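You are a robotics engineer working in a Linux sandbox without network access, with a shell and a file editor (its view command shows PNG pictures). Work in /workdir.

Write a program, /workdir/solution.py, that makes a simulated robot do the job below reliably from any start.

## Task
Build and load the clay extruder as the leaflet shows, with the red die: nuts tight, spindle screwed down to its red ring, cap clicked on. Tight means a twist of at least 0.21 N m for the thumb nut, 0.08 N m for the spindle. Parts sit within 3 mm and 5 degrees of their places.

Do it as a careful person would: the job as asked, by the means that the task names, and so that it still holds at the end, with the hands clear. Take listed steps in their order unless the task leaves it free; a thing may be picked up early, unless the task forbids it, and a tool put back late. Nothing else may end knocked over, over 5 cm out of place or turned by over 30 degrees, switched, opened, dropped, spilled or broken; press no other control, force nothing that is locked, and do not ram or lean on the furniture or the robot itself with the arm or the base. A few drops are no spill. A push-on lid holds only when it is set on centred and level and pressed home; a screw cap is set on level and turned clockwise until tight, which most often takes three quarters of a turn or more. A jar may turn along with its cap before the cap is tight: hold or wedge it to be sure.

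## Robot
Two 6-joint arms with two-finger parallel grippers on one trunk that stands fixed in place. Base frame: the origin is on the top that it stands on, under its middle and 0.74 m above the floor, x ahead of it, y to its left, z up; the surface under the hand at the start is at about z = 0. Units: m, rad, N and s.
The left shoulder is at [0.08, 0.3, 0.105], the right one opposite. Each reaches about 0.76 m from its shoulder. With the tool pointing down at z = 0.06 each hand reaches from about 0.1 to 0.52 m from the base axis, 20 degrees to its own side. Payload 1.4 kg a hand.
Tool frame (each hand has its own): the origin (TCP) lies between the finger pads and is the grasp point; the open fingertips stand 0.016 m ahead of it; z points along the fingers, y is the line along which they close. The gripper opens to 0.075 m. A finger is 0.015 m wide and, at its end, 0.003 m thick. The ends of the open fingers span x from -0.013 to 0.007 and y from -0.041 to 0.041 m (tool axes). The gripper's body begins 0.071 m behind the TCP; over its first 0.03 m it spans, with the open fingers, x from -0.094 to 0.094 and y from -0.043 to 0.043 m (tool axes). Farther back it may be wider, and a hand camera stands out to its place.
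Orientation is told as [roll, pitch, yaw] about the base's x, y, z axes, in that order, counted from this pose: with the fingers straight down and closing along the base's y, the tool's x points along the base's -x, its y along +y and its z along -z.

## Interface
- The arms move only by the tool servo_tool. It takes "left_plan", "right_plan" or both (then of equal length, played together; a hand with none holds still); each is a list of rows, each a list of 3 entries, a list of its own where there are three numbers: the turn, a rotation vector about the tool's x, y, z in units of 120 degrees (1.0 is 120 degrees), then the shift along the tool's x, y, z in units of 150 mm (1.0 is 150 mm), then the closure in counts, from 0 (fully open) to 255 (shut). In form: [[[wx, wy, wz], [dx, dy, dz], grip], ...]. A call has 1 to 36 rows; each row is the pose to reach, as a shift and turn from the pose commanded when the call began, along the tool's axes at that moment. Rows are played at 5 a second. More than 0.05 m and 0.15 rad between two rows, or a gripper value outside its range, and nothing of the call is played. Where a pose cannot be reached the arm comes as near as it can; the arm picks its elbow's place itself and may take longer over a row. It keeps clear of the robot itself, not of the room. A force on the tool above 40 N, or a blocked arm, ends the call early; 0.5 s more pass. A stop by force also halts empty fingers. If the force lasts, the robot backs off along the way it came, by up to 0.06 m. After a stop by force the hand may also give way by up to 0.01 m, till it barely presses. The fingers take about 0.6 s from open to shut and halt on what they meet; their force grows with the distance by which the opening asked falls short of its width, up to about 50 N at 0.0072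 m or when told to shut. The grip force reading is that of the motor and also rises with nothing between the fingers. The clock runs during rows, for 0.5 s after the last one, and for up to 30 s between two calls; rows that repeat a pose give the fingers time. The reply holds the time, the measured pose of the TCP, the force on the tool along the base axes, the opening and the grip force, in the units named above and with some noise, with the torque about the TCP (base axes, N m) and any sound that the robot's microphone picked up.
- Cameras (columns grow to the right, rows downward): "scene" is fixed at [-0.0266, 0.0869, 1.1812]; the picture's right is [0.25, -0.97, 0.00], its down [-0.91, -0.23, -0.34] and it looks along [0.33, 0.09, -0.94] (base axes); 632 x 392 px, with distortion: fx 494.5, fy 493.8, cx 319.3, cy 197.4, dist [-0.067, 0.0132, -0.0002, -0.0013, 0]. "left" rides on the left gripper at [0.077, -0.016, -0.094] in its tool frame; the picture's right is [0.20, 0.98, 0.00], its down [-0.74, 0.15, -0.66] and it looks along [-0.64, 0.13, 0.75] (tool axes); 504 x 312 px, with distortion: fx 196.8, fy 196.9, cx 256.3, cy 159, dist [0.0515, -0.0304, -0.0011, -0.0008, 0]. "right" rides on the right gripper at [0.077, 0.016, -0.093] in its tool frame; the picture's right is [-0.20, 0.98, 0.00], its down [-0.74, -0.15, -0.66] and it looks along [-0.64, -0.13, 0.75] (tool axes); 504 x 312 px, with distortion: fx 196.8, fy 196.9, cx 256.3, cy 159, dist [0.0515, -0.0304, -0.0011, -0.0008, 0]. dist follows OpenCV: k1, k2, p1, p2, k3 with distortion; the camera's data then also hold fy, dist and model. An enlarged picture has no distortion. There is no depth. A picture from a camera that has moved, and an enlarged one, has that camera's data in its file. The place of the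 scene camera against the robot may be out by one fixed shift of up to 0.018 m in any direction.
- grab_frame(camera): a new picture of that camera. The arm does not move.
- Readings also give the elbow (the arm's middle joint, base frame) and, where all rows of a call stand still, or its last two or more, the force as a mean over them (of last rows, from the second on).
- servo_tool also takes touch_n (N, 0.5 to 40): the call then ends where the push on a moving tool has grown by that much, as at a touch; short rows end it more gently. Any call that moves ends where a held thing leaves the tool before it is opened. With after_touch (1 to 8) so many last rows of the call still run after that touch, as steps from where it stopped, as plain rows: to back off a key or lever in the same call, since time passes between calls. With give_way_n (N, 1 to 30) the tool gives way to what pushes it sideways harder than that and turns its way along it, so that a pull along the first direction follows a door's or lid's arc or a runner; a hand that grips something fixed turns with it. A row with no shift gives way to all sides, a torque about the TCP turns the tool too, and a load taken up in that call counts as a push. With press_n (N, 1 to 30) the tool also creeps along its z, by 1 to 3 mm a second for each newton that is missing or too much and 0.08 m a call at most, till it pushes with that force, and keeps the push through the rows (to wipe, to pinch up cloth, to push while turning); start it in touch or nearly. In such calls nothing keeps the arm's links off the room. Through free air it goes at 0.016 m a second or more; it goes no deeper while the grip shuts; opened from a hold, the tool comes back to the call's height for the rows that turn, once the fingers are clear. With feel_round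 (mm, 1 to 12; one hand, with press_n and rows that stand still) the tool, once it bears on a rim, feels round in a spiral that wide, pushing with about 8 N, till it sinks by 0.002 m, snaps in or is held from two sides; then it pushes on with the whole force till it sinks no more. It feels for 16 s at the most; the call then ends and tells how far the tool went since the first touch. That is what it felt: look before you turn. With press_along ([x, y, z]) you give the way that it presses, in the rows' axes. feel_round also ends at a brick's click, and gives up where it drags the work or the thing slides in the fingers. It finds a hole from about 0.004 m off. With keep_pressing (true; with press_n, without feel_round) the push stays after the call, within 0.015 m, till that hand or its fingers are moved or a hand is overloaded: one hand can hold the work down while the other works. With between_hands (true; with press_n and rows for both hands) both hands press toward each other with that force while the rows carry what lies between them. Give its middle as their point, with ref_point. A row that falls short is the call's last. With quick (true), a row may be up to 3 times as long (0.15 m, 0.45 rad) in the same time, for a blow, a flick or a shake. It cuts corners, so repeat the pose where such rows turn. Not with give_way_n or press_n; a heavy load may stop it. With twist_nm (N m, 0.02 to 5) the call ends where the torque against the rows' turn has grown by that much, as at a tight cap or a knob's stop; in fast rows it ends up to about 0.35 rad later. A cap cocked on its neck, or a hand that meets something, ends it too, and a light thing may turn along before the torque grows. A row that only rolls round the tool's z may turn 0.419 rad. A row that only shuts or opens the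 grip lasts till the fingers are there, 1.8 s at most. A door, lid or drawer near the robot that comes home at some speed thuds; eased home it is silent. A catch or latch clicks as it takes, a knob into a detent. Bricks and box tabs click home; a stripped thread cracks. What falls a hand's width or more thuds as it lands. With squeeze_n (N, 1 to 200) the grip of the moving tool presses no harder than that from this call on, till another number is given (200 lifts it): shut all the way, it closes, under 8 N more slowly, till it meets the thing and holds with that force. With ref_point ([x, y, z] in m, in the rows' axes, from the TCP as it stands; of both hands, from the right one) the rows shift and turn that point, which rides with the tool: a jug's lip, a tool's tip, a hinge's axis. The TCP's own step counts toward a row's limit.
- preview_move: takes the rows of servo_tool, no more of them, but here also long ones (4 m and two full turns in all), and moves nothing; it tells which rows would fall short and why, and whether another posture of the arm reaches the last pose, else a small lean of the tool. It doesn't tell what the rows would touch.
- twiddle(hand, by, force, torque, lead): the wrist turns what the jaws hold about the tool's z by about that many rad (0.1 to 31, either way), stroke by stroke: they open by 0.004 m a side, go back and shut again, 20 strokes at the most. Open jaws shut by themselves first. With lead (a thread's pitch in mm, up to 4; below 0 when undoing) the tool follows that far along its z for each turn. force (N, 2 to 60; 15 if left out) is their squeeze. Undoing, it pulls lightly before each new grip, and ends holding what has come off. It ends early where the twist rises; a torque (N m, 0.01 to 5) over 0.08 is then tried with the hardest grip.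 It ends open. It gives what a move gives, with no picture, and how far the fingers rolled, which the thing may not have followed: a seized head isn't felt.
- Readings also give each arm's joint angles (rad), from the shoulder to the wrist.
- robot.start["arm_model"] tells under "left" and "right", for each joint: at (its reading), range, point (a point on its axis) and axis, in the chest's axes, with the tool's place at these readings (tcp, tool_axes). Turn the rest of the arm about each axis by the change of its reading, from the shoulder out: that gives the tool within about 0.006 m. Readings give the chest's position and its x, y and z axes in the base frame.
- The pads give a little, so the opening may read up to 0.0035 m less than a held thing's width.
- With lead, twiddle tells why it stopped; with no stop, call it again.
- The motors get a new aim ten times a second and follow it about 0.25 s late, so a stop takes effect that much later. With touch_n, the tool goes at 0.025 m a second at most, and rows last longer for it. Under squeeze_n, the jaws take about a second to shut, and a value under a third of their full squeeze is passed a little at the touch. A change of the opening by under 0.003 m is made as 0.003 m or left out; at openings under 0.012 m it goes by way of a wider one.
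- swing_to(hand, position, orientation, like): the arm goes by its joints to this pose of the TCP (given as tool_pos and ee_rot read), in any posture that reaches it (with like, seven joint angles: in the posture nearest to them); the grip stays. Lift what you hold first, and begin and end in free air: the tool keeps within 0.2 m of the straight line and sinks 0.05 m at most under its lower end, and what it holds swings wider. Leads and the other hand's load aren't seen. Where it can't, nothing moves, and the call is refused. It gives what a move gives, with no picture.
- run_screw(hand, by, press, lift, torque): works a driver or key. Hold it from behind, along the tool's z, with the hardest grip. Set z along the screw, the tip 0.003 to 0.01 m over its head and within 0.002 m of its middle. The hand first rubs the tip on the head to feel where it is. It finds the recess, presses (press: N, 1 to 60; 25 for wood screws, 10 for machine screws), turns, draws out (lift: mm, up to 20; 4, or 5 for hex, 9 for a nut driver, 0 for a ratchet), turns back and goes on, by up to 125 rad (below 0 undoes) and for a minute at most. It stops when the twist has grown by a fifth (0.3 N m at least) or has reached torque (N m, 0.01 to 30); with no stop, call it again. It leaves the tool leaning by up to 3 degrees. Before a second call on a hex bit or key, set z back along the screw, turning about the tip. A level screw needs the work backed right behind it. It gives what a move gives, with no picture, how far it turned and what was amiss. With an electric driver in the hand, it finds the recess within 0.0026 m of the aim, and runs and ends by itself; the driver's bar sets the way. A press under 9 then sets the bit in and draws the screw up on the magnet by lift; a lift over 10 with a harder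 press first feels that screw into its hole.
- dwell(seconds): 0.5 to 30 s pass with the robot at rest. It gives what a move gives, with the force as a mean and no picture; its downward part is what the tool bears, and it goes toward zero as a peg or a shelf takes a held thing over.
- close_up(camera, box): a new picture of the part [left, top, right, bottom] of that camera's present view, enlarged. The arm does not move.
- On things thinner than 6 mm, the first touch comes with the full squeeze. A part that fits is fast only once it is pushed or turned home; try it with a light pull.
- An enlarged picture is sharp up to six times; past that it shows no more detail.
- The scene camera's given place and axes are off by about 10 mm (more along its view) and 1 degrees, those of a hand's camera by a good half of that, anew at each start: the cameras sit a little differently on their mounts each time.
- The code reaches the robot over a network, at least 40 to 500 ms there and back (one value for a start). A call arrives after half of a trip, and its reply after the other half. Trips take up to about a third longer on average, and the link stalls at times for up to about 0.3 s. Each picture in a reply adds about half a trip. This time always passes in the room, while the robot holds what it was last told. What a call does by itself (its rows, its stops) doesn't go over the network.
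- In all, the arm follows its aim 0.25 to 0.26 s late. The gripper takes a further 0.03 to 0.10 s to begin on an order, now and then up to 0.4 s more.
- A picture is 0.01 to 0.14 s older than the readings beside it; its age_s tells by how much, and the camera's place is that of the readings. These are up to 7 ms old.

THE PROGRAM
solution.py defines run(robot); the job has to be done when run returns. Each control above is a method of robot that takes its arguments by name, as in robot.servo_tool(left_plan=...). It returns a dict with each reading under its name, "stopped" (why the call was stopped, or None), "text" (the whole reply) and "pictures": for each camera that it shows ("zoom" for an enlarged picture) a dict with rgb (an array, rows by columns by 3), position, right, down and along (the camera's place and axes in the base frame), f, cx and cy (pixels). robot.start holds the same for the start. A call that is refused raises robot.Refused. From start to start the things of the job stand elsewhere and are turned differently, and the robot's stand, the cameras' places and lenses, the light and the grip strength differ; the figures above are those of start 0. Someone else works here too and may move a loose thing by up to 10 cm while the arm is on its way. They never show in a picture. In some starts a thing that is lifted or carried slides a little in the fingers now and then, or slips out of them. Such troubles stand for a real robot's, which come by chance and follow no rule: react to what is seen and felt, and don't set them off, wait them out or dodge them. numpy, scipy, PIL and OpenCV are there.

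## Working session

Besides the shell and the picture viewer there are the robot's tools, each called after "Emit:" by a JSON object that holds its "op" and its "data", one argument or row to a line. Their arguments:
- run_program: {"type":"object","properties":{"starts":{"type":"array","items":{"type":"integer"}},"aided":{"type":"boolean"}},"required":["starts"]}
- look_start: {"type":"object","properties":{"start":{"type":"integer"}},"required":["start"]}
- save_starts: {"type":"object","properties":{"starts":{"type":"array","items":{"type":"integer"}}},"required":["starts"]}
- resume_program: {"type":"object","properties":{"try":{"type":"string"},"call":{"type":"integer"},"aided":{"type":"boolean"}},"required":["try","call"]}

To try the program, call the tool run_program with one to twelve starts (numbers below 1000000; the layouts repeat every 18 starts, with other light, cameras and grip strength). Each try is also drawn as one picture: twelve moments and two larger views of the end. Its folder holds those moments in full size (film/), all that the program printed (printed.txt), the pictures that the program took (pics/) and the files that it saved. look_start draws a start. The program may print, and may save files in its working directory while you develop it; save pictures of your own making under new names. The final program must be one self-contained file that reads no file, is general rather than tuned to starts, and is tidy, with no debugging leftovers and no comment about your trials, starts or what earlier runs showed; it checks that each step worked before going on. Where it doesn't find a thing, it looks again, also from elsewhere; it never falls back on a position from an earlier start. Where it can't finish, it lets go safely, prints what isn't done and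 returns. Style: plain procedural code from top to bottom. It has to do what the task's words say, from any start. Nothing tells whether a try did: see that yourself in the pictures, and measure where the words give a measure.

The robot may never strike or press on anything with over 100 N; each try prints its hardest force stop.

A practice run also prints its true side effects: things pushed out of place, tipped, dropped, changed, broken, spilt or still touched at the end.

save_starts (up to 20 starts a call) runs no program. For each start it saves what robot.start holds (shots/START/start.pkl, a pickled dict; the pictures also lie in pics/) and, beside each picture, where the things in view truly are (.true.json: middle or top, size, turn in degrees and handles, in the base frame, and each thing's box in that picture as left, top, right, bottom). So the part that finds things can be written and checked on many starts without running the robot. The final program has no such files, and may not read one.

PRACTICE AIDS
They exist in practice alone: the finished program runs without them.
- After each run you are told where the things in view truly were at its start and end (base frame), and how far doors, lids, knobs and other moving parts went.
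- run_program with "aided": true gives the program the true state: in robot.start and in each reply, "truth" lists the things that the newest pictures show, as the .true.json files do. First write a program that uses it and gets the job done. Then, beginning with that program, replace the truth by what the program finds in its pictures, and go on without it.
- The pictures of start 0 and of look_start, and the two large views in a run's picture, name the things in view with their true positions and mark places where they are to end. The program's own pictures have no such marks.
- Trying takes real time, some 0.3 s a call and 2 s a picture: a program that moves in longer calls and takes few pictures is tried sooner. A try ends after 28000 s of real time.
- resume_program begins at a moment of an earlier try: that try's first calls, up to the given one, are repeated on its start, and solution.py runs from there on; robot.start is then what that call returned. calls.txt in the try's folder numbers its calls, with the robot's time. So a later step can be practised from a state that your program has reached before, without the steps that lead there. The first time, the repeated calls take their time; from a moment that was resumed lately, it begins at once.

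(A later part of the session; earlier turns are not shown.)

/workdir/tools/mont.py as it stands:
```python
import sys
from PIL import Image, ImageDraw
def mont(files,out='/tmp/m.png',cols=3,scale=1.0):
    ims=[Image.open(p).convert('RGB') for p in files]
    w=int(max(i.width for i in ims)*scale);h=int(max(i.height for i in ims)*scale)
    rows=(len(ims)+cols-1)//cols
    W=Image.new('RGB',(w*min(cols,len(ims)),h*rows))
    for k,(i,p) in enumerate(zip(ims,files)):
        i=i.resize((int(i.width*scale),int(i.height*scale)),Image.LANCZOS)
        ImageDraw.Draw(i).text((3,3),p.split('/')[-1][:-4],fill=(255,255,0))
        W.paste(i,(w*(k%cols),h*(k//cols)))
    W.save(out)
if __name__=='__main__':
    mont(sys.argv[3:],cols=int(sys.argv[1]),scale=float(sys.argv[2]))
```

```bash
cd /workdir && cat src/8_calibrate.py dev/harness.py dev/log.py dev/t1.py dev/t2.py dev/t3.py; cat src/3_fit.py
```

```text
# ---------------------------------------------------------------- calibrating the arm on the stand

TYPICAL, SPREAD = [np.concatenate([entry[i] for entry in ERRORS.values()]).astype(float) for i in (0, 1)]
STAND_MIDDLE = np.array([0, 0, .06])
STAND_MARKS = np.array([(x, y, z, 1) for y in (-POST, POST) for x, z in ((-.05, 0), (.05, 0), (0, .05), (0, .17))])


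def with_errors(arm, vector):
    cuts = np.cumsum([len(value) for value, _ in ERRORS.values()])[:-1]
    return dict(arm, errors=dict(zip(ERRORS, np.split(vector, cuts))))


def stand_seen(arm, first, angles, ways):
    """Where the hand camera has the stand, first taken to be at that pose, for rows of motor angles."""
    x, y, yaw = arm['errors']['stand']
    return inverse(tool_at(arm, true_joints(arm, angles, ways)) @ mount_of(arm)) @ first @ shift(x, y) @ spin(2, yaw)


def differences(poses, others):
    return np.concatenate([(poses - others)[..., :3, :] @ np.append(STAND_MIDDLE, 1), rotvec(poses @ inverse(others))], -1)


def next_viewpoint(arm, first, estimate, doubt, margin):
    """Of many clear poses that show the stand, the joint angles that tell most about the errors."""
    dice, count = arm['dice'], 4000
    towards = np.arctan2(*(stand_of(arm)[:2, 3] - arm['foot'][:2, 3])[::-1])
    cameras = (shift(*apply(stand_of(arm), [0, 0, .08])) @ spin(2, towards + dice.uniform(-1.4, 1.4, count))
               @ spin(1, np.pi / 2 + dice.uniform(.2, 1.2, count)) @ spin(2, -np.pi / 2 + dice.uniform(-1, 1, count)))
    cameras[:, :3, 3] -= cameras[:, :3, 2] * dice.uniform(.2, .38, (count, 1))
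    cameras = cameras @ spin(0, dice.uniform(-.5, -.2, count)) @ spin(1, dice.uniform(-.4, .4, count))
    marks = inverse(cameras) @ stand_of(arm) @ STAND_MARKS.T
    above_fingers = (abs(marks[:, :2] / marks[:, 2:3] + [[0], [.42]]) < [[1.1], [.33]]).all(1)
    cameras = cameras[above_fingers.mean(1) > .6]
    options = joints_for(arm, cameras @ inverse(mount_of(arm)))
    options = options[leeway(arm, options) > .12][:250]
    options = options[clearance(arm, options, tool_balls(arm, .075), bodies(arm['things']), floor=.06) > margin]
    if not len(options):
        raise Setback('there is no clear view of the stand')
    angles = motors_for(arm, options)
    seen = np.array([stand_seen(with_errors(arm, estimate + change), first, angles, 0) for change in np.eye(len(estimate) + 1, len(estimate), -1) * 1e-5])
    slopes = differences(seen[1:], seen[0]).transpose(1, 2, 0) / 1e-5 / np.array([.001] * 3 + [.003] * 3)[:, None]
    gain = np.linalg.slogdet(np.eye(6) + slopes @ doubt @ slopes.transpose(0, 2, 1))[1]
    best = np.argmax(gain - .5 * norm(options - joints_now(arm), axis=1))
    return options[best], np.sqrt(np.diag(slopes[best] @ doubt @ slopes[best].T)[:3].max()) / 1000


def sight_stand(arm, doubt):
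    """The stand as the hand camera shows it now, or None."""
    guess, shape = stand_of(arm), SHAPES['stand']
    view = look(arm, arm['hand'], apply(guess, corners(shape)), doubt + .01)
    if view is None:
        return None
    others, pivot = in_view(arm, arm['hand'], arm['stand']), apply(guess, STAND_MIDDLE)
    along = (pivot - view['pose'][:3, 3]) / norm(pivot - view['pose'][:3, 3])
    fits = []
    for depth in np.array([0, -.4, .4, -.8, .8]) * doubt:
        found = fit(view, shape, shift(*along * depth) @ guess, [doubt] * 3 + [2 * doubt] * 3, others[-1:], doubt)
        found = fit(view, shape, found['pose'], [.02] * 3 + [.06] * 3, others[-1:], .003)
        fits.append(fit(view, shape, found['pose'], [.02] * 3 + [.06] * 3, others, pivot=apply(found['pose'], STAND_MIDDLE)))
        if fits[-1]['score'] > .75:
            break
    best = max(fits, key=lambda found: found['score'])
    if best['score'] < .62 or best['count'] < 80:
        return None
    whiten = np.linalg.cholesky(inverse(inverse(best['weight']) + np.diag(np.square([.0004] * 3 + [.0015] * 3)))).T
    return dict(angles=motors(arm), way=arm['way'], camera=view['pose'], pose=best['pose'], whiten=whiten)


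def stand_of(arm):
    return arm['stand']['pose']


def calibrate(arm, wanted=14):
    """Estimates the arm's errors and the stand's pose from views of the stand; the scene's things move along with it."""
    first, estimate, doubt, sights = stand_of(arm), TYPICAL, np.diag(SPREAD ** 2), []

    def misfit(vector):
        batch = {key: np.array([sight[key] for sight in sights]) for key in sights[0]}
        expected = batch['camera'] @ stand_seen(with_errors(arm, vector), first, batch['angles'], batch['way'])
        miss = (batch['whiten'] @ differences(expected, batch['pose'])[..., None])[..., 0]
        return np.r_[(miss / (1 + (miss ** 2).sum(1, keepdims=True) / 20) ** .25).ravel(), (vector - TYPICAL) / SPREAD]

    for _ in range(2 * wanted):
        margin = .07 if len(sights) < 2 else .04
        joints, unsure = next_viewpoint(arm, first, estimate, doubt, margin)
        travel(arm, joints, margin)
        call(arm, 'dwell', seconds=.5)
        sight = sight_stand(arm, min(2 * unsure + .005, .07))
        if sight:
            sights.append(sight)
            solved = least_squares(misfit, estimate, x_scale=SPREAD, max_nfev=30)
            estimate, doubt = solved.x, inverse(solved.jac.T @ solved.jac)
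            arm['errors'] = with_errors(arm, estimate)['errors']
            x, y, yaw = arm['errors']['stand']
            correction = first @ shift(x, y) @ spin(2, yaw) @ inverse(stand_of(arm))
            arm['scene'], arm['bare'] = correction @ arm['scene'], apply(correction, arm['bare'])
            for thing in arm['things']:
                thing['pose'] = correction @ thing['pose']
        if len(sights) == wanted:
            return
    if len(sights) < wanted / 2:
        raise Setback('the hand camera does not show the stand well')
import pickle,time,os,traceback
np.set_printoptions(precision=1,suppress=True,linewidth=200)
def save(arm,name):
    call(arm,'dwell',seconds=.5)
    pickle.dump({k:v for k,v in arm.items() if k!='robot'},open(f'state_{name}.pkl','wb'));print('== saved',name,'t',arm['reply']['time'])
def load(robot,path):
    arm=pickle.load(open('/workdir/runs/'+path,'rb'));arm.update(robot=robot,reply=robot.start);arm.setdefault('stiction',STICTION);return arm
def mm(T): return (T[:3,3]*1e3).round(1)
def off(T,G): return np.r_[(T-G)[:3,3]*1e3,np.degrees(rotvec(T@inverse(G)))].round(1)
ARMS=[]
_new_arm=new_arm
def new_arm(*a):
    ARMS.append(_new_arm(*a));return ARMS[-1]
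_load=load
def load(*a):
    ARMS.append(_load(*a));return ARMS[-1]
def guarded(f):
    def run(robot):
        try: f(robot)
        except Exception:
            print(''.join(traceback.format_exc().splitlines(True)[-9:]))
            for arm in ARMS:
                if 'stand' in arm: pickle.dump({k:v for k,v in arm.items() if k!='robot'},open('state_crash.pkl','wb'))
    return run
import builtins
def print(*a,**k):
    with open('log.txt','a') as f: builtins.print(*a,**k,file=f)
def _wrap(name,after):
    old=globals()[name]
    def new(*a,**k):
        t=a[0]['reply']['time'];r=old(*a,**k);after(r,t,*a,**k);return r
    globals()[name]=new
def _truth(arm,kind,cam=None):
    names=dict(die='strap die',barrel='extruder barrel',slug='clay slug',handle='wing handle',nut='thumb nut',cap='lock cap')
    return [(t['centre'],t['yaw'],t['tilt']) for t in LAST.get('truth',[]) if t['name']==names.get(kind,kind)]
LAST={};FITS=[]
_look=look
def look(arm,camera,*a,**k):
    r=arm['robot'];old=r.close_up
    class P:
        def close_up(s,**k):
            z=old(**k);LAST.clear();LAST.update(z);return z
    v=_look(dict(arm,robot=P()),camera,*a,**k);LAST['view']=v;return v
def _pic(f,tag):
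    v=LAST['view'];im=np.ascontiguousarray(v['smooth'].astype(np.uint8))
    if 'points' in f:
        for p,g in zip(pixels(v,apply(f['pose'],f['points'])),f['good']): cv2.circle(im,tuple(int(round(x)) for x in p),1,(0,255,0) if g else (255,0,255),-1)
    cv2.imwrite('fit_%03d_%s.png'%(len(FITS),tag),im[:,:,::-1]);FITS.append(1)
def _mh(f,t,arm):
    h=arm['held'];P=h['pose'];c=apply(P,[0,0,GRIPS[h['kind']][1]/1000])*1e3
    print('  held %.0f'%t,h['kind'],'gap %.1f'%(reading(arm,'finger_gap')*1e3),'fit %.2f/%d'%(f['score'],f['count']),c,'lean %.1f side %.1f'%(np.degrees(np.arctan2(-P[0,2],-P[2,2])),np.degrees(P[1,2])),_truth(arm,h['kind'])[:1] or '');_pic(f,h['kind'])
_wrap('measure_held',_mh)
def _ss(r,t,arm,guide,point): print('  guide',guide['kind'],r[0]*1e3,'%.2f/%d'%(r[1]['score'],r[1]['count']));_pic(r[1],'guide')
_wrap('seen_shift',_ss)
_wrap('grasp',lambda r,t,arm,th,lean,yaw:print('  grasp %.0f'%t,th['kind'],r,'lean %.0f'%np.degrees(lean),mm(th['pose']),'gap %.1f'%(reading(arm,'finger_gap')*1e3)))
_wrap('lay_down',lambda r,t,arm,g:print('  laid',mm(g)))
_wrap('check',lambda r,t,arm,th,*d:r or print('  not seen',th['kind'],'kept' if any(x is th for x in arm['things']) else 'FORGOTTEN'))
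_lower=lower
def lower(arm,goal,free):
    global glide
    old=glide;out=[]
    def glide(a,g,*p,**k):
        out.append('%s'%off(tool_now(a),goal)[:3]);r=old(a,g,*p,**k);out.append('>%.0f'%((g-goal)[2,3]*1e3)+(' '+r if r else ''));return r
    try: return _lower(arm,goal,free)
    finally: glide=old;print('  lower',' '.join(out[2:40]),off(tool_now(arm),goal),reading(arm,'wrist_force'))
def _in(f,t,arm,kind,seat): print('  inspect',kind,off(f['pose'],seat),'%.2f/%d'%(f['score'],f['count']),_truth(arm,kind));_pic(f,'in_'+kind)
_wrap('inspect',_in)
_follow=follow
def follow(arm,path,*a,**k):
    q0=motors(arm);t=arm['reply']['time'];r=_follow(arm,path,*a,**k)
    with open('moves.pkl','ab') as f: pickle.dump(dict(q0=q0,path=np.array(path),q1=motors(arm),aim=arm['aim'],held=arm['held'] and arm['held']['kind'],hand=arm['hand'],t=t,t1=arm['reply']['time'],k=k,r=r),f)
    return r
def run(robot):
    arm=get_ready(robot);print('missing',missing(arm));calibrate(arm);save(arm,'cal');print({k:v*1e3 for k,v in arm['errors'].items()})
    S=stand_of(arm);guide=arm['stand']
    for k,z,zf in(('die',.052,.052),('barrel',.062,.062),('slug',.131,.068),('slug',.131,.098),('piston',.128,.128)):
        seat=S@shift(z=z)
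        seat=seat@spin(2,take(arm,k,seat))
        goal=bring(arm,seat,arm['stand']);lower(arm,goal,FREE[k][0]);leave(arm)
        th=dict(kind=k,pose=S@shift(z=zf),seated=True);inspect(arm,k,th['pose']);arm['things'].append(th)
    save(arm,'loaded')
    seat=S@shift(z=.19)@spin(1,-.22*np.sign(S[0,0]))@spin(2,np.pi/2);y=take(arm,'crosshead',seat);H=arm['held']['pose']
    flat=S@shift(z=.199)@spin(2,np.pi/2+y)
    T=leaned(arm,flat@inverse(H),H[:3,3]);seat=shift(z=-.009)@T@H;print('tilt',off(seat,flat))
    lower(arm,bring(arm,seat,arm['stand']),.009)
    leave(arm);P=S@shift(z=.167)@spin(2,np.pi/2);inspect(arm,'crosshead',P)
    arm['things'].append(dict(kind='crosshead',pose=P,seated=True));save(arm,'crosshead')
run=guarded(run)
def stroke_yaws(arm,kind,seat,grip):
    yaws=np.radians(np.arange(-120,121,4))
    ok=ease(arm,(seat@spin(2,yaws)@grip)[:,None],GRIPS[kind][0]/1000+.012,bodies(arm['things']))>0
    runs=max(np.split(np.arange(len(yaws)),np.flatnonzero(~ok)),key=len)
    return yaws[runs[ok[runs]]][::-1]
def run(robot):
    arm=load(robot,'034_start7/state_again.pkl');seat=arm['seat'];G=arm['G'];held=arm['held']
    old=robot.servo_tool
    class R:
        def __getattr__(s,n): return getattr(robot,n)
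        def servo_tool(s,**k):
            r=old(**k)
            if 'twist_nm' in k: print('   ',r['stopped'],r['left_torque'],r['left_wrist_force'],[x for x in r if not x.startswith(('left','right','chest'))],r['text'][:150].split('time')[0])
            return r
    arm['robot']=R()
    def show(tag):
        look(arm,'left',[seat[:3,3]],.03);print(tag,off(tool_now(arm)@inverse(G),seat),reading(arm,'torque')*100,reading(arm,'finger_gap')*1e3,[t for t in _truth(arm,'nut') if t[0][2]>.1])
    for tw in (.2,.3,.4,.5,.7,.9):
        st=follow(arm,aims_for(arm,seat@spin(2,np.linspace(.4,-.2,31)[1:])@G),twist_nm=tw);show(tw);P=tool_now(arm)@inverse(G)
        arm['held']=None;set_gap(arm,.042);follow(arm,aims_for(arm,seat@spin(2,np.linspace(heading(P),.4,8))@G));settle(arm,seat@spin(2,.4)@G);set_gap(arm,0,squeeze_n=45);arm['held']=held
run=guarded(run)
def run(robot):
    arm=load(robot,'029_start7/state_crosshead.pkl');th=loose(arm,'nut')[0];kind='nut'
    overlook(arm,middle_of(th));th=loose(arm,'nut')[0];lean=np.radians(27);yaw=best_pick(arm,th,lean)[1];grip=grip_pose(kind,yaw,lean)
    travel(arm,joints_for(arm,th['pose']@grip@shift(z=-hover_back(kind))));set_gap(arm,open_gap(kind));check(arm,th,.008);goal=th['pose']@grip
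    def show(tag,P):
        v=look(arm,'left',apply(P,corners(SHAPES[kind])),.012);f=fit(v,SHAPES[kind],P,[.003]*3+[.01,.01,.001],in_view(arm,'left',th),search=.005);_pic(f,'p')
        print(tag,'tool',off(tool_now(arm),goal),'seen',off(f['pose'],th['pose']),'%.2f'%f['score'],reading(arm,'wrist_force'),_truth(arm,kind)[:1])
    show('hover',th['pose']);glide(arm,goal);settle(arm,goal,.001);show('down',th['pose'])
    set_gap(arm,0,squeeze_n=40);show('shut',th['pose']);H=inverse(tool_now(arm))@th['pose']
    for z in (.008,.025): glide(arm,shift(z=z)@goal);show(z,tool_now(arm)@H)
run=guarded(run)
# ---------------------------------------------------------------- fitting outlines to pictures

def tint(rgb):
    """Two chroma channels and a weak lightness channel; their differences do not depend on the light."""
    return np.log(np.asarray(rgb, np.float32) + 10) @ np.array([[1, 0, .1], [-1, -1, .1], [0, 1, .1]], np.float32)


TINTS = {name: tint(rgb) for name, rgb in COLOURS.items()}


def axes_of(picture):
    pose = shift(*picture['position'])
    pose[:3, :3] = Rotation.from_matrix(np.array([picture[axis] for axis in ('right', 'down', 'along')]).T).as_matrix()
    return pose


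def make_view(picture, pose):
    smooth = cv2.GaussianBlur(np.asarray(picture['rgb'], np.float32), (0, 0), 1.)
    return dict(smooth=smooth, tint=tint(smooth), pose=pose, f=picture['f'], centre=np.array([picture['cx'], picture['cy']]),
                size=np.array(smooth.shape[1::-1]))


def pixels(view, points):
    local = apply(inverse(view['pose']), points)
    return view['centre'] + view['f'] * local[..., :2] / np.maximum(local[..., 2:], 1e-3)


def rays(view, pixel):
    flat = (np.asarray(pixel, float) - view['centre']) / view['f']
    return np.concatenate([flat, np.ones_like(flat[..., :1])], -1) @ view['pose'][:3, :3].T


def first_hit(view, pixel, bodies):
    """Depth and colour name of what the bodies (solids, pose) show at these pixels."""
    depth = np.full(len(pixel), np.inf)
    colour = np.full(len(pixel), 'table', dtype=object)
    way = rays(view, pixel)
    for solids, pose in bodies:
        eye, local = apply(inverse(pose), view['pose'][:3, 3]), way @ pose[:3, :3]
        for part in solids:
            slope = local @ part['planes'][:, :3].T
            reach = -(part['planes'] @ np.append(eye, 1)) / np.where(slope == 0, 1e-12, slope)
            enter = np.where(slope < 0, reach, 0).max(1)
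            hit = (enter < np.where(slope >= 0, reach, np.inf).min(1)) & (enter < depth)
            depth[hit], colour[hit] = enter[hit], part['colour']
    return depth, colour


def outline(view, solids, pose, others, spacing=4):
    """Visible outline points of a body, their normals in the picture and the step of tint across them."""
    points, normals, own = [], [], []
    for part in solids:
        if apply(inverse(view['pose']) @ pose, part['points'])[:, 2].min() < .01:
            continue
        flat = pixels(view, apply(pose, part['points']))
        loop = cv2.convexHull(flat.astype(np.float32), returnPoints=False)[:, 0]
        sides = flat[np.roll(loop, -1)] - flat[loop]
        ends = np.cumsum(norm(sides, axis=1))
        at = np.arange(spacing / 2, ends[-1], spacing)
        i = np.searchsorted(ends, at)
        length = norm(sides[i], axis=1)
        share = ((ends[i] - at) / length)[:, None]
        points.append(share * part['points'][loop[i]] + (1 - share) * part['points'][np.roll(loop, -1)[i]])
        normals.append(sides[i][:, ::-1] * [1, -1] / length[:, None])
        own += [part['colour']] * len(i)
    if not own:
        return np.zeros((0, 3)), np.zeros((0, 2)), np.zeros((0, 3))
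    points, normals, own = np.vstack(points), np.vstack(normals), np.array(own, dtype=object)
    flat = pixels(view, apply(pose, points))
    keep = ((flat > 6) & (flat < view['size'] - 7)).all(1)
    points, normals, own, flat = points[keep], normals[keep], own[keep], flat[keep]
    bodies = [(solids, pose)] + list(others)
    depth, inner = first_hit(view, flat - .3 * normals, bodies)
    _, outer = first_hit(view, flat + .3 * normals, bodies)
    _, deeper = first_hit(view, flat - 3 * normals, bodies)
    _, farther = first_hit(view, flat + 3 * normals, bodies)
    step = np.array([TINTS[a] - TINTS[b] for a, b in zip(inner, outer)]).reshape(-1, 3)
    keep = (inner == own) & (inner == deeper) & (outer == farther) & (norm(step, axis=1) > .13)
    keep &= depth > apply(inverse(view['pose']) @ pose, points)[:, 2] - .006
    return points[keep], normals[keep], step[keep]


def sample(image, pixel):
    pixel = pixel.astype(np.float32)
    return cv2.remap(image, pixel[..., 0], pixel[..., 1], cv2.INTER_LINEAR, borderMode=cv2.BORDER_REPLICATE)


def likeness(seen, step):
    """How well the seen steps of tint match the expected ones, 0 to 1."""
    size = norm(step, axis=-1)
    along = (seen * step).sum(-1) / size
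    across = np.sqrt(np.maximum((seen ** 2).sum(-1) - along ** 2, 0))
    return np.clip((along - .6 * across) / (.6 * size), 0, 1)


def best_shift(view, flat, normals, step, reach):
    """The shift in the picture that lays an outline best on the edges there."""
    pick = slice(None, None, max(1, len(flat) // 120))
    flat, normals, step = flat[pick], normals[pick], step[pick]
    axis = np.linspace(-reach, reach, 2 * int(min(reach / 2, 25)) + 1)
    shifts = np.stack(np.meshgrid(axis, axis), -1).reshape(-1, 1, 2)
    gap = max(3, 1.2 * (axis[1] - axis[0]))
    seen = sample(view['tint'], flat - gap * normals + shifts) - sample(view['tint'], flat + gap * normals + shifts)
    score = likeness(seen, step).mean(1) - .03 * (shifts[:, 0] ** 2).sum(1) / reach ** 2
    return shifts[score.argmax(), 0], score.max()


def edges_near(view, flat, normals, step, reach):
    """Offsets along the normals to the edges within reach, and their likeness to the expected edge."""
    offsets = np.arange(-reach - 4, reach + 5)
    line = flat[:, None] + offsets[:, None] * normals[:, None]
    colours, tints = sample(view['smooth'], line), sample(view['tint'], line)
    slope = norm(colours[:, 2:] - colours[:, :-2], axis=-1)
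    before, here, after = slope[:, 2:-4], slope[:, 3:-3], slope[:, 4:-2]
    peak = (here > before) & (here >= after) & (here > 3)
    fine = .5 * (before - after) / np.minimum(before - 2 * here + after, -1e-6)
    seen = (tints[:, :-8] + tints[:, 2:-6] - tints[:, 6:-2] - tints[:, 8:]) / 2
    return offsets[4:-4] + np.clip(fine, -.5, .5), likeness(seen, step[:, None]) * peak


def fit(view, solids, guess, spread, others=(), search=0., pivot=None):
    """Pose of a body from its outline. spread: prior errors (3 shifts, 3 turns) or their covariance."""
    pivot = apply(guess, corners(solids).mean(0)) if pivot is None else pivot
    prior = inverse(np.diag(np.square(spread)) if np.ndim(spread) == 1 else spread)
    change, found = np.zeros(6), dict(pose=guess, score=0., count=0, weight=prior)
    distance = apply(inverse(view['pose']), pivot)[2]
    stages = [(14, (8, 6, 4, 3)), (6, (3, 2, 1.5)), (4, (1.5, 1.2, 1.2))]
    for stage, (reach, widths) in enumerate(stages):
        pose = nudged(guess, change, pivot)
        points, normals, step = outline(view, solids, pose, others)
        if len(points) < 12:
            return found
        flat = pixels(view, apply(pose, points))
        if stage == 0 and search:
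            flat = flat + best_shift(view, flat, normals, step, max(6, search * view['f'] / abs(distance)))[0]
        offsets, match = edges_near(view, flat, normals, step, reach)
        rows = np.arange(len(points))
        now = np.zeros(len(points))
        for width in widths:
            vote = match * np.exp(-.5 * ((offsets - now[:, None]) / width) ** 2)
            best = vote.argmax(1)
            weight = vote[rows, best] * (match[rows, best] > .15) / (2.5 * width ** 2)
            for _ in range(2):
                moved = [pixels(view, apply(nudged(guess, change + d, pivot), points)) for d in np.eye(7, 6, -1) * 1e-5]
                along = ((np.array(moved) - flat) * normals).sum(-1)
                slope = (along[1:] - along[0]).T / 1e-5
                total = slope.T @ (weight[:, None] * slope) + prior
                update = np.linalg.solve(total, slope.T @ (weight * (offsets[rows, best] - along[0])) - prior @ change)
                change = change + update
                now = along[0] + slope @ update
    miss = offsets[rows, best] - now
    good = (match[rows, best] > .25) & (abs(miss) < 1.5)
    return dict(pose=nudged(guess, change, pivot), score=good.mean(), count=good.sum(), weight=total, change=change,
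                points=points, normals=normals, good=good, seen=flat + offsets[rows, best][:, None] * normals, miss=miss)
```

```bash
cd /workdir && ls; ls runs/00[1-5]*/pics | head -60; cat start0/pics/000_scene.true.json 2>/dev/null | head -c 200; ls start0/pics
```

```text
__pycache__
dbg.py
dev
geo.py
lib.py
mot.py
old
parts.py
pics
runs
shots
solution.py
src
start0
tools
vis.py
runs/002_start7/pics:
000_left.json
000_left.png
000_right.json
000_right.png
000_scene.json
000_scene.png
001_zoom.json
001_zoom.png
002_zoom.json
002_zoom.png
003_zoom.json
003_zoom.png
004_zoom.json
004_zoom.png
005_zoom.json
005_zoom.png
006_zoom.json
006_zoom.png
007_zoom.json
007_zoom.png
008_zoom.json
008_zoom.png

runs/003_start11/pics:
000_left.json
000_left.png
000_right.json
000_right.png
000_scene.json
000_scene.png
001_zoom.json
001_zoom.png
002_zoom.json
002_zoom.png
003_zoom.json
003_zoom.png
004_zoom.json
004_zoom.png
005_zoom.json
005_zoom.png
006_zoom.json
006_zoom.png
007_zoom.json
007_zoom.png
008_zoom.json
008_zoom.png
009_zoom.json
009_zoom.png
010_zoom.json
010_zoom.png
011_zoom.json
011_zoom.png
012_zoom.json
012_zoom.png

runs/004_start2/pics:
000_left.json
000_left.png
000_right.json
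000_left.json
000_left.png
000_right.json
000_right.png
000_scene.json
000_scene.png
```

View /workdir/start0/pics/000_scene.png

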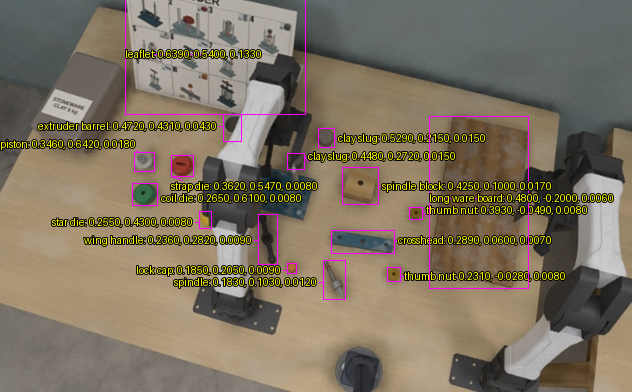

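```bash
cd /workdir && python3 tools/mont.py 3 0.6 runs/002_start7/pics/00[1-8]_zoom.png && ls pics | head
```

```text
(no output)
```

View /tmp/m.png

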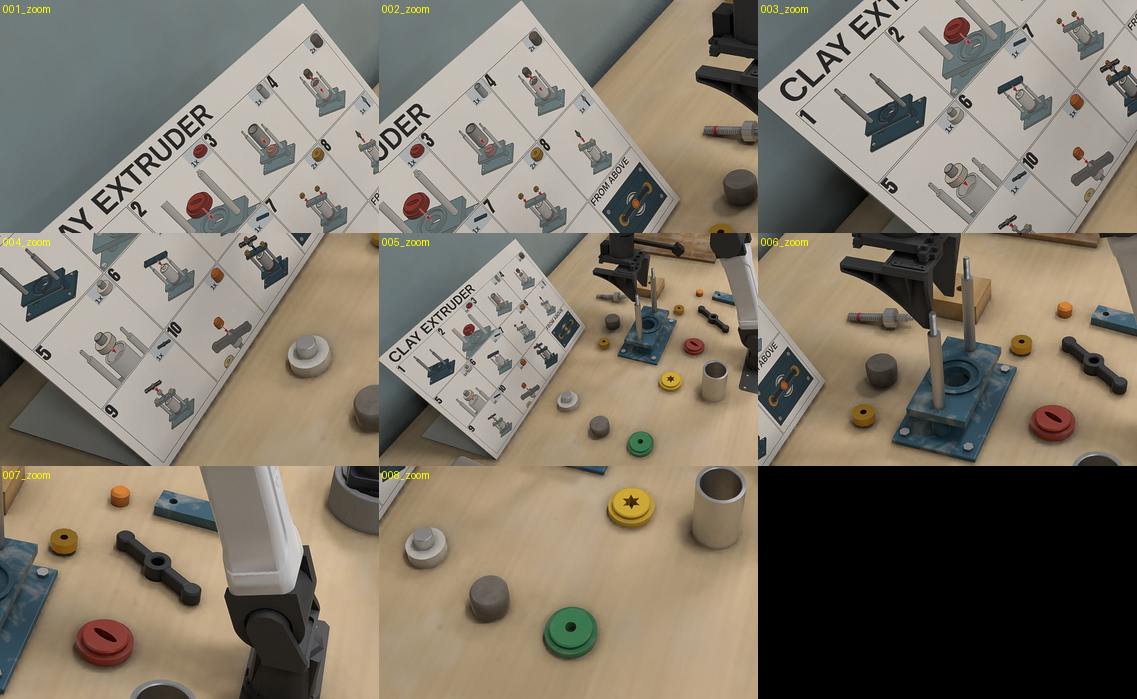

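```bash
cd /workdir && ls runs/034_start7 runs/033_start7 | head -40; tail -32 runs/034_start7/solution.py 2>/dev/null; cat runs/034_start7/log.txt | cut -c1-220 | head -60
```

```text
runs/033_start7:
calls.txt
film
film.png
fit_000_n.png
fit_001_n.png
fit_002_n.png
fit_003_n.png
fit_004_n.png
fit_005_n.png
fit_006_n.png
fit_007_n.png
fit_008_n.png
fit_009_n.png
fit_010_n.png
fit_011_n.png
fit_012_n.png
fit_013_n.png
fit_014_n.png
fit_015_n.png
fit_016_n.png
fit_017_n.png
fit_018_n.png
fit_019_n.png
fit_020_n.png
fit_021_n.png
fit_022_n.png
log.txt
moves.pkl
pics
printed.txt
solution.py
state_turned.pkl

runs/034_start7:
calls.txt
film
film.png
log.txt
moves.pkl
        out.append('%s'%off(tool_now(a),goal)[:3]);r=old(a,g,*p,**k);out.append('>%.0f'%((g-goal)[2,3]*1e3)+(' '+r if r else ''));return r
    try: return _lower(arm,goal,free)
    finally: glide=old;print('  lower',' '.join(out[2:40]),off(tool_now(arm),goal),reading(arm,'wrist_force'))
def _in(f,t,arm,kind,seat): print('  inspect',kind,off(f['pose'],seat),'%.2f/%d'%(f['score'],f['count']),_truth(arm,kind));_pic(f,'in_'+kind)
_wrap('inspect',_in)
_follow=follow
def follow(arm,path,*a,**k):
    q0=motors(arm);t=arm['reply']['time'];r=_follow(arm,path,*a,**k)
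    with open('moves.pkl','ab') as f: pickle.dump(dict(q0=q0,path=np.array(path),q1=motors(arm),aim=arm['aim'],held=arm['held'] and arm['held']['kind'],hand=arm['hand'],t=t,t1=arm['reply']['time'],k=k,r=r),f)
    return r


def stroke_yaws(arm,kind,seat,grip):
    yaws=np.radians(np.arange(-120,121,4))
    ok=ease(arm,(seat@spin(2,yaws)@grip)[:,None],GRIPS[kind][0]/1000+.012,bodies(arm['things']))>0
    runs=max(np.split(np.arange(len(yaws)),np.flatnonzero(~ok)),key=len)
    return yaws[runs[ok[runs]]][::-1]
def run(robot):
    arm=load(robot,'033_start7/state_turned.pkl');seat=arm['seat'];G=arm['G'];Y=stroke_yaws(arm,'nut',seat,G);held=arm['held']
    def show(tag):
        r=arm['reply'];look(arm,'left',[seat[:3,3]],.03);print(tag,off(tool_now(arm)@inverse(G),seat),reading(arm,'wrist_force'),reading(arm,'torque')*100,reading(arm,'finger_gap')*1e3,[t for t in _truth(arm,'nut') if t[0][2]>.1],r['stopped'],r.get('sound'))
    for k in range(24):
        st=follow(arm,aims_for(arm,seat@spin(2,Y)@G),push=1,twist_nm=.15);show('turn');P=tool_now(arm)@inverse(G)
        if st or heading(P)>Y[-1]+.1: break
        seat[2,3]-=.0004
        arm['held']=None;set_gap(arm,.042)
        follow(arm,aims_for(arm,seat@spin(2,Y[::-2])@G));settle(arm,seat@spin(2,Y[0])@G,.0015);set_gap(arm,0,squeeze_n=20);arm['held']=held
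    print(arm['reply']['text'][:600]);save(arm,'tight')
    arm['held']=None;set_gap(arm,.042);follow(arm,aims_for(arm,seat@spin(2,np.linspace(heading(P),.4,8))@G));settle(arm,seat@spin(2,.4)@G);set_gap(arm,0,squeeze_n=45);arm['held']=held;show('again');save(arm,'again')
    for tw in (.1,.2,.3,.3,.4,.4,.5,.6,.8):
        P=tool_now(arm)@inverse(G);q=motors(arm);follow(arm,[q],twist=tw);call(arm,'dwell',seconds=.6);show(tw)
run=guarded(run)
turn [ -2.3  -0.6  -0.7  -0.6   0.4 -59.7] [ 0.  -0.2  0. ] [-8. 21.  3.] 27.2 [([0.36, 0.356, 0.194], -37.0, 0)] None None
turn [ -1.2  -2.1  -0.8  -0.8   0.2 -59.6] [0.6 0.2 0.6] [-9.  8.  1.] 27.2 [([0.36, 0.356, 0.194], -172.0, 0)] None None
turn [ -1.3  -1.8  -0.7  -0.8   0.1 -59.6] [ 0.5 -0.3 -0.4] [-10.  14.   2.] 27.2 [([0.36, 0.356, 0.193], 53.0, 0)] None None
turn [ -1.4  -1.8  -1.   -0.8   0.1 -60. ] [ 0.8  0.6 -1. ] [-7. 16. -6.] 27.2 [([0.36, 0.356, 0.193], -83.0, 0)] None None
turn [ -1.9  -0.7  -0.7  -0.6   0.2 -59.6] [ 0.1 -0.1  0.5] [-6. 17. -1.] 27.2 [([0.36, 0.356, 0.192], 142.0, 0)] None None
turn [ -1.5  -1.9  -0.6  -0.6  -0.  -59.9] [-0.7  0.   0.2] [-9. 11. -5.] 27.2 [([0.36, 0.356, 0.192], 7.0, 0)] None None
turn [ -1.4  -1.8  -0.9  -0.6  -0.  -59.9] [-1.7 -1.  -0.2] [-7.  9.  0.] 27.2 [([0.36, 0.356, 0.192], -128.0, 0)] None None
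turn [ -1.9  -0.8   0.1  -0.5   0.2 -59.9] [0.3 1.1 0.7] [-4.  7. -2.] 27.2 [([0.36, 0.356, 0.191], 97.0, 0)] None None
turn [ -1.7  -1.6  -0.8  -1.    0.4 -60.1] [1.2 1.7 0.7] [-8. 17.  1.] 27.2 [([0.36, 0.356, 0.191], -38.0, 0)] None None
turn [ -1.7  -1.1  -0.8  -0.8   0.4 -59.9] [ 0.7 -0.4 -0.2] [-3. 17. -4.] 27.2 [([0.36, 0.356, 0.19], -173.0, 0)] None None
turn [ -1.5  -1.6  -0.7  -1.    0.2 -60.1] [-1.2 -0.2  0.3] [ 1. 11.  1.] 27.2 [([0.36, 0.356, 0.19], 52.0, 0)] None None
turn [ -1.2  -1.7  -1.   -0.8  -0.3 -59.9] [-2.2 -0.7  0.4] [-3. 11. -1.] 27.2 [([0.36, 0.356, 0.189], -83.0, 0)] None None
turn [ 0.3 -1.6 -0.1 -1.1 -0.2  1.9] [ 0.3 -0.7 -0.5] [ 8.  1. -1.] 27.2 [([0.36, 0.356, 0.189], -155.0, 0)] None None
time: 1141.5
left_tool_pos: [0.3585, 0.3584, 0.2119]
left_ee_rot: [0.042, -0.541, -0.019]
left_wrist_force: [0.3, -0.7, -0.5]
left_torque: [0.08, 0.01, -0.01]
left_finger_gap: 0.0272
left_grip_force: 17.8
left_joint angles: [-0.206, -0.162, 0.0, 1.672, 1.096, 1.496, -0.194]
left_elbow: [0.0381, 0.2949, 0.3659]
right_tool_pos: [-0.0135, -0.5152, 0.3328]
right_ee_rot: [-0.004, -0.844, -1.895]
right_wrist_force: [-0.1, 0.8, 0.0]
right_torque: [0.0, 0.01, -0.01]
right_finger_gap: 0.0752
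right_grip_force: 0.1
right_joint angles: [-1.899, -0.457, 0.0, 1.454, 1.3, 1.573, -0.002]
right_elbow: [0.091, 
== saved tight t 1143.7
again [ 0.4 -0.6 -0.4 -0.2  0.1 23.1] [ 0.6 -1.   0.3] [-7.  2. -3.] 28.8 [([0.36, 0.356, 0.189], -155.0, 0)] None None
== saved again t 1160.1
0.1 [ 0.5 -1.5 -0.4 -0.1  0.1 23. ] [-1.6 -0.1 -2.3] [ -7. -14.   1.] 28.8 [([0.36, 0.356, 0.189], -155.0, 0)] None None
0.2 [ 0.5 -1.9 -0.4 -0.2  0.1 22.9] [ 0.3  0.4 -1.7] [-8. -9.  9.] 28.8 [([0.36, 0.356, 0.189], -155.0, 0)] None None
0.3 [ 0.5 -2.3 -0.3 -0.3  0.  22.8] [ 0.1  1.3 -2.6] [-16. -11.  15.] 28.8 [([0.36, 0.356, 0.189], -155.0, 0)] None None
0.3 [ 0.5 -2.3 -0.3 -0.3  0.  22.7] [-0.3 -0.3 -1.4] [-17. -11.  16.] 28.8 [([0.36, 0.356, 0.189], -155.0, 0)] None None
0.4 [ 0.5 -2.5 -0.4 -0.3  0.  22.5] [ 0.4  0.8 -0.1] [-25. -17.  20.] 28.8 [([0.36, 0.356, 0.189], -155.0, 0)] None None
0.4 [ 0.5 -2.7 -0.3 -0.3  0.1 22.1] [-0.6  1.8 -1.6] [-29. -18.  21.] 28.8 [([0.36, 0.356, 0.189], -156.0, 0)] None None
0.5 [ 0.5 -2.9 -0.4 -0.2  0.2 21.4] [ 0.1  1.4 -0.8] [-25. -19.  28.] 29.2 [([0.36, 0.356, 0.189], -156.0, 0)] None None
0.6 [ 0.4 -3.1 -0.5  0.   0.3 19.9] [-1.3  1.4 -3.2] [-32. -27.  23.] 29.2 [([0.36, 0.356, 0.189], -157.0, 0)] None None
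0.8 [-0.1 -3.2 -0.4  0.6  0.6 17. ] [-0.2  2.7  0.1] [-30. -18.  25.] 28.8 [([0.36, 0.356, 0.189], -157.0, 0)] None None
```

```bash
cd /workdir && tail -22 runs/033_start7/solution.py; cut -c1-200 runs/033_start7/log.txt | head -24; tail -12 runs/030_start7/solution.py
```

```text
    yaws=np.radians(np.arange(-120,121,4))
    ok=ease(arm,(seat@spin(2,yaws)@grip)[:,None],GRIPS[kind][0]/1000+.012,bodies(arm['things']))>0
    runs=max(np.split(np.arange(len(yaws)),np.flatnonzero(~ok)),key=len)
    return yaws[runs[ok[runs]]][::-1]
def run(robot):
    arm=load(robot,'030_start7/state_over.pkl');S=stand_of(arm)
    seat=shift(*apply(S,[0,POST,.197]));arm['held']['pose']=inverse(tool_now(arm))@shift(.001,-.003,.002)@shift(0,0,0)@shift(.0002,.0009,-.001)@shift(0,-.001,.001)@tool_now(arm)@arm['held']['pose']
    G=inverse(arm['held']['pose']);Y=stroke_yaws(arm,'nut',seat,G)
    def show(tag):
        look(arm,'left',[seat[:3,3]],.03);print(tag,off(tool_now(arm)@inverse(G),seat),reading(arm,'wrist_force'),reading(arm,'torque')*100,[t for t in _truth(arm,'nut') if t[0][2]>.1],[l for l in arm['reply']['text'].split('\n') if 'sound' in l]);_pic({},'n')
    goal=seat@spin(2,Y[0])@G
    glide(arm,shift(z=.003)@goal);settle(arm,shift(z=.003)@goal);show(3)
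    for z in (-.001,-.004):
        glide(arm,shift(z=z)@goal);show(z)
    for k in range(4):
        for part in np.array_split(Y,3):
            follow(arm,aims_for(arm,shift(z=-.001)@seat@spin(2,part)@G),push=2);show('turn')
        seat[2,3]=(tool_now(arm)@inverse(G))[2,3]
        held,arm['held']=arm['held'],None;set_gap(arm,.042);show('open')
        follow(arm,aims_for(arm,seat@spin(2,Y[::-1])@G));settle(arm,seat@spin(2,Y[0])@G,.0015);set_gap(arm,0,squeeze_n=20);arm['held']=held;show('shut')
    arm['seat']=seat;arm['G']=G;save(arm,'turned')
run=guarded(run)
3 [ 0.6 -1.   1.2  0.2  0.4 67.9] [1.9 0.  1.2] [ 3.  3. -2.] [([0.36, 0.355, 0.206], -134.0, 2)] []
-0.001 [ 0.3 -0.6  0.1 -0.3 -0.3 68. ] [0.5 0.9 1. ] [-3.  4.  2.] [([0.36, 0.355, 0.205], -134.0, 1)] []
-0.004 [ 0.4 -0.1 -2.8  0.1 -0.1 67.8] [ 1.3 -0.4  0.8] [ 1. -1. -2.] [([0.36, 0.356, 0.202], -134.0, 2)] []
turn [ 0.3 -1.  -8.  -0.   1.6 28.4] [ 0.3  0.  -0.6] [ -2. -14.   5.] [([0.36, 0.356, 0.196], -174.0, 0)] []
turn [ -0.8  -1.   -8.5  -0.4   1.2 -15.5] [ 0.2 -0.7 -4.1] [-1.  5.  3.] [([0.36, 0.356, 0.196], 142.0, 0)] []
turn [ -2.1  -1.3  -8.2  -1.3   1.5 -55.8] [ 0.8  0.1 -1.7] [ 5. 13.  1.] [([0.36, 0.356, 0.196], 102.0, 0)] []
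open [ -2.1  -1.2   0.1  -1.3   1.5 -55.8] [ 0.5  0.3 -0.6] [3. 0. 6.] [([0.36, 0.356, 0.196], 102.0, 0)] []
shut [ 1.2  0.3 -0.3 -0.2 -0.1 68.1] [0.  0.3 0.2] [ 0. -1.  0.] [([0.36, 0.356, 0.196], 101.0, 0)] []
turn [ 0.8 -0.3 -1.3 -0.5 -0.1 28.6] [0.7 0.3 0.8] [-13.  -3.   6.] [([0.36, 0.356, 0.196], 61.0, 0)] []
turn [ -0.2  -1.   -1.2  -0.6   0.3 -15.8] [ 1.1 -1.1  2.5] [-9.  9.  2.] [([0.36, 0.356, 0.196], 16.0, 0)] []
turn [ -1.3  -2.1  -1.5  -0.9   0.6 -55.7] [1.1 0.  1.1] [-5. 12.  4.] [([0.36, 0.356, 0.196], -26.0, 0)] []
open [ -1.3  -2.   -0.1  -0.9   0.6 -55.7] [ 0.8 -0.1  1.1] [-1.  2. -1.] [([0.36, 0.356, 0.196], -26.0, 0)] []
shut [ 0.9  0.9 -0.8 -0.1 -0.2 68. ] [ 0.5 -0.6  0.4] [-2.  0.  0.] [([0.36, 0.356, 0.196], -26.0, 0)] []
turn [ 1.  -0.6 -1.4 -0.4 -0.1 28.5] [-0.8  0.3  0.8] [-8. -8.  5.] [([0.36, 0.356, 0.195], -65.0, 0)] []
turn [ -0.1  -1.2  -1.5  -0.4   0.4 -15.7] [2.  0.2 2.8] [-12.   9.   5.] [([0.36, 0.356, 0.195], -110.0, 0)] []
turn [ -1.2  -1.9  -1.5  -1.    0.4 -55.5] [1.9 1.1 3.3] [-10.  21.   1.] [([0.36, 0.356, 0.195], -150.0, 0)] []
open [ -1.3  -1.5   0.   -0.9   0.5 -55.5] [ 0.4 -0.6  1.2] [-3.  0.  2.] [([0.36, 0.356, 0.195], -150.0, 0)] []
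shut [ 0.8  0.6  0.1 -0.3 -0.3 67.8] [0.  0.  0.2] [ 3. -3.  0.] [([0.36, 0.356, 0.195], -150.0, 0)] []
turn [ 0.9 -0.6 -0.6 -0.4 -0.5 28. ] [-0.7 -0.5  1.2] [-7. -8.  0.] [([0.36, 0.356, 0.195], 172.0, 0)] []
turn [ -0.4  -1.2  -1.   -0.3   0.2 -15.7] [ 0.4 -0.1  1.2] [-7.  7.  6.] [([0.36, 0.356, 0.195], 129.0, 0)] []
turn [ -1.5  -1.7  -1.5  -0.7   0.1 -56. ] [-1.1 -0.7 -0.3] [-10.   6.  -1.] [([0.36, 0.356, 0.195], 96.0, 0)] []
open [ -1.4  -1.8  -0.   -0.6   0.2 -56.1] [-1.1 -0.7 -0.8] [-2. -2. -2.] [([0.36, 0.356, 0.195], 96.0, 0)] []
shut [ 0.6  0.  -0.  -0.2 -0.1 68.1] [-0.8  0.7 -0.3] [ -1. -11.   1.] [([0.36, 0.356, 0.195], 94.0, 0)] []
== saved turned t 871.8
def run(robot):
    arm=load(robot,'029_start7/state_crosshead.pkl');S=stand_of(arm);arm['things'][-1]['pose'][2,3]=.167
    seat=shift(*apply(S,[0,POST,.197]));take(arm,'nut',seat);save(arm,'took_nut')
    Y=stroke_yaws(arm,'nut',seat,inverse(arm['held']['pose']));print(np.degrees(Y[[0,-1]]))
    goal=bring(arm,seat@spin(2,Y[0]),arm['stand'])
    def show(tag):
        look(arm,'left',[seat[:3,3]],.03);print(tag,off(tool_now(arm)@arm['held']['pose'],seat),reading(arm,'wrist_force'),reading(arm,'torque')*100,[t for t in _truth(arm,'nut') if t[0][2]>.1],[l for l in arm['reply']['text'].split('\n') if 'sound' in l]);_pic({},'n')
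    glide(arm,shift(z=.003)@goal);settle(arm,shift(z=.003)@goal);show(3);save(arm,'over')
    for z in (0,-.003,-.006,-.009):
        glide(arm,shift(z=z)@goal);show(z)
    arm['shift']=goal@arm['held']['pose'];save(arm,'down')
run=guarded(run)
```

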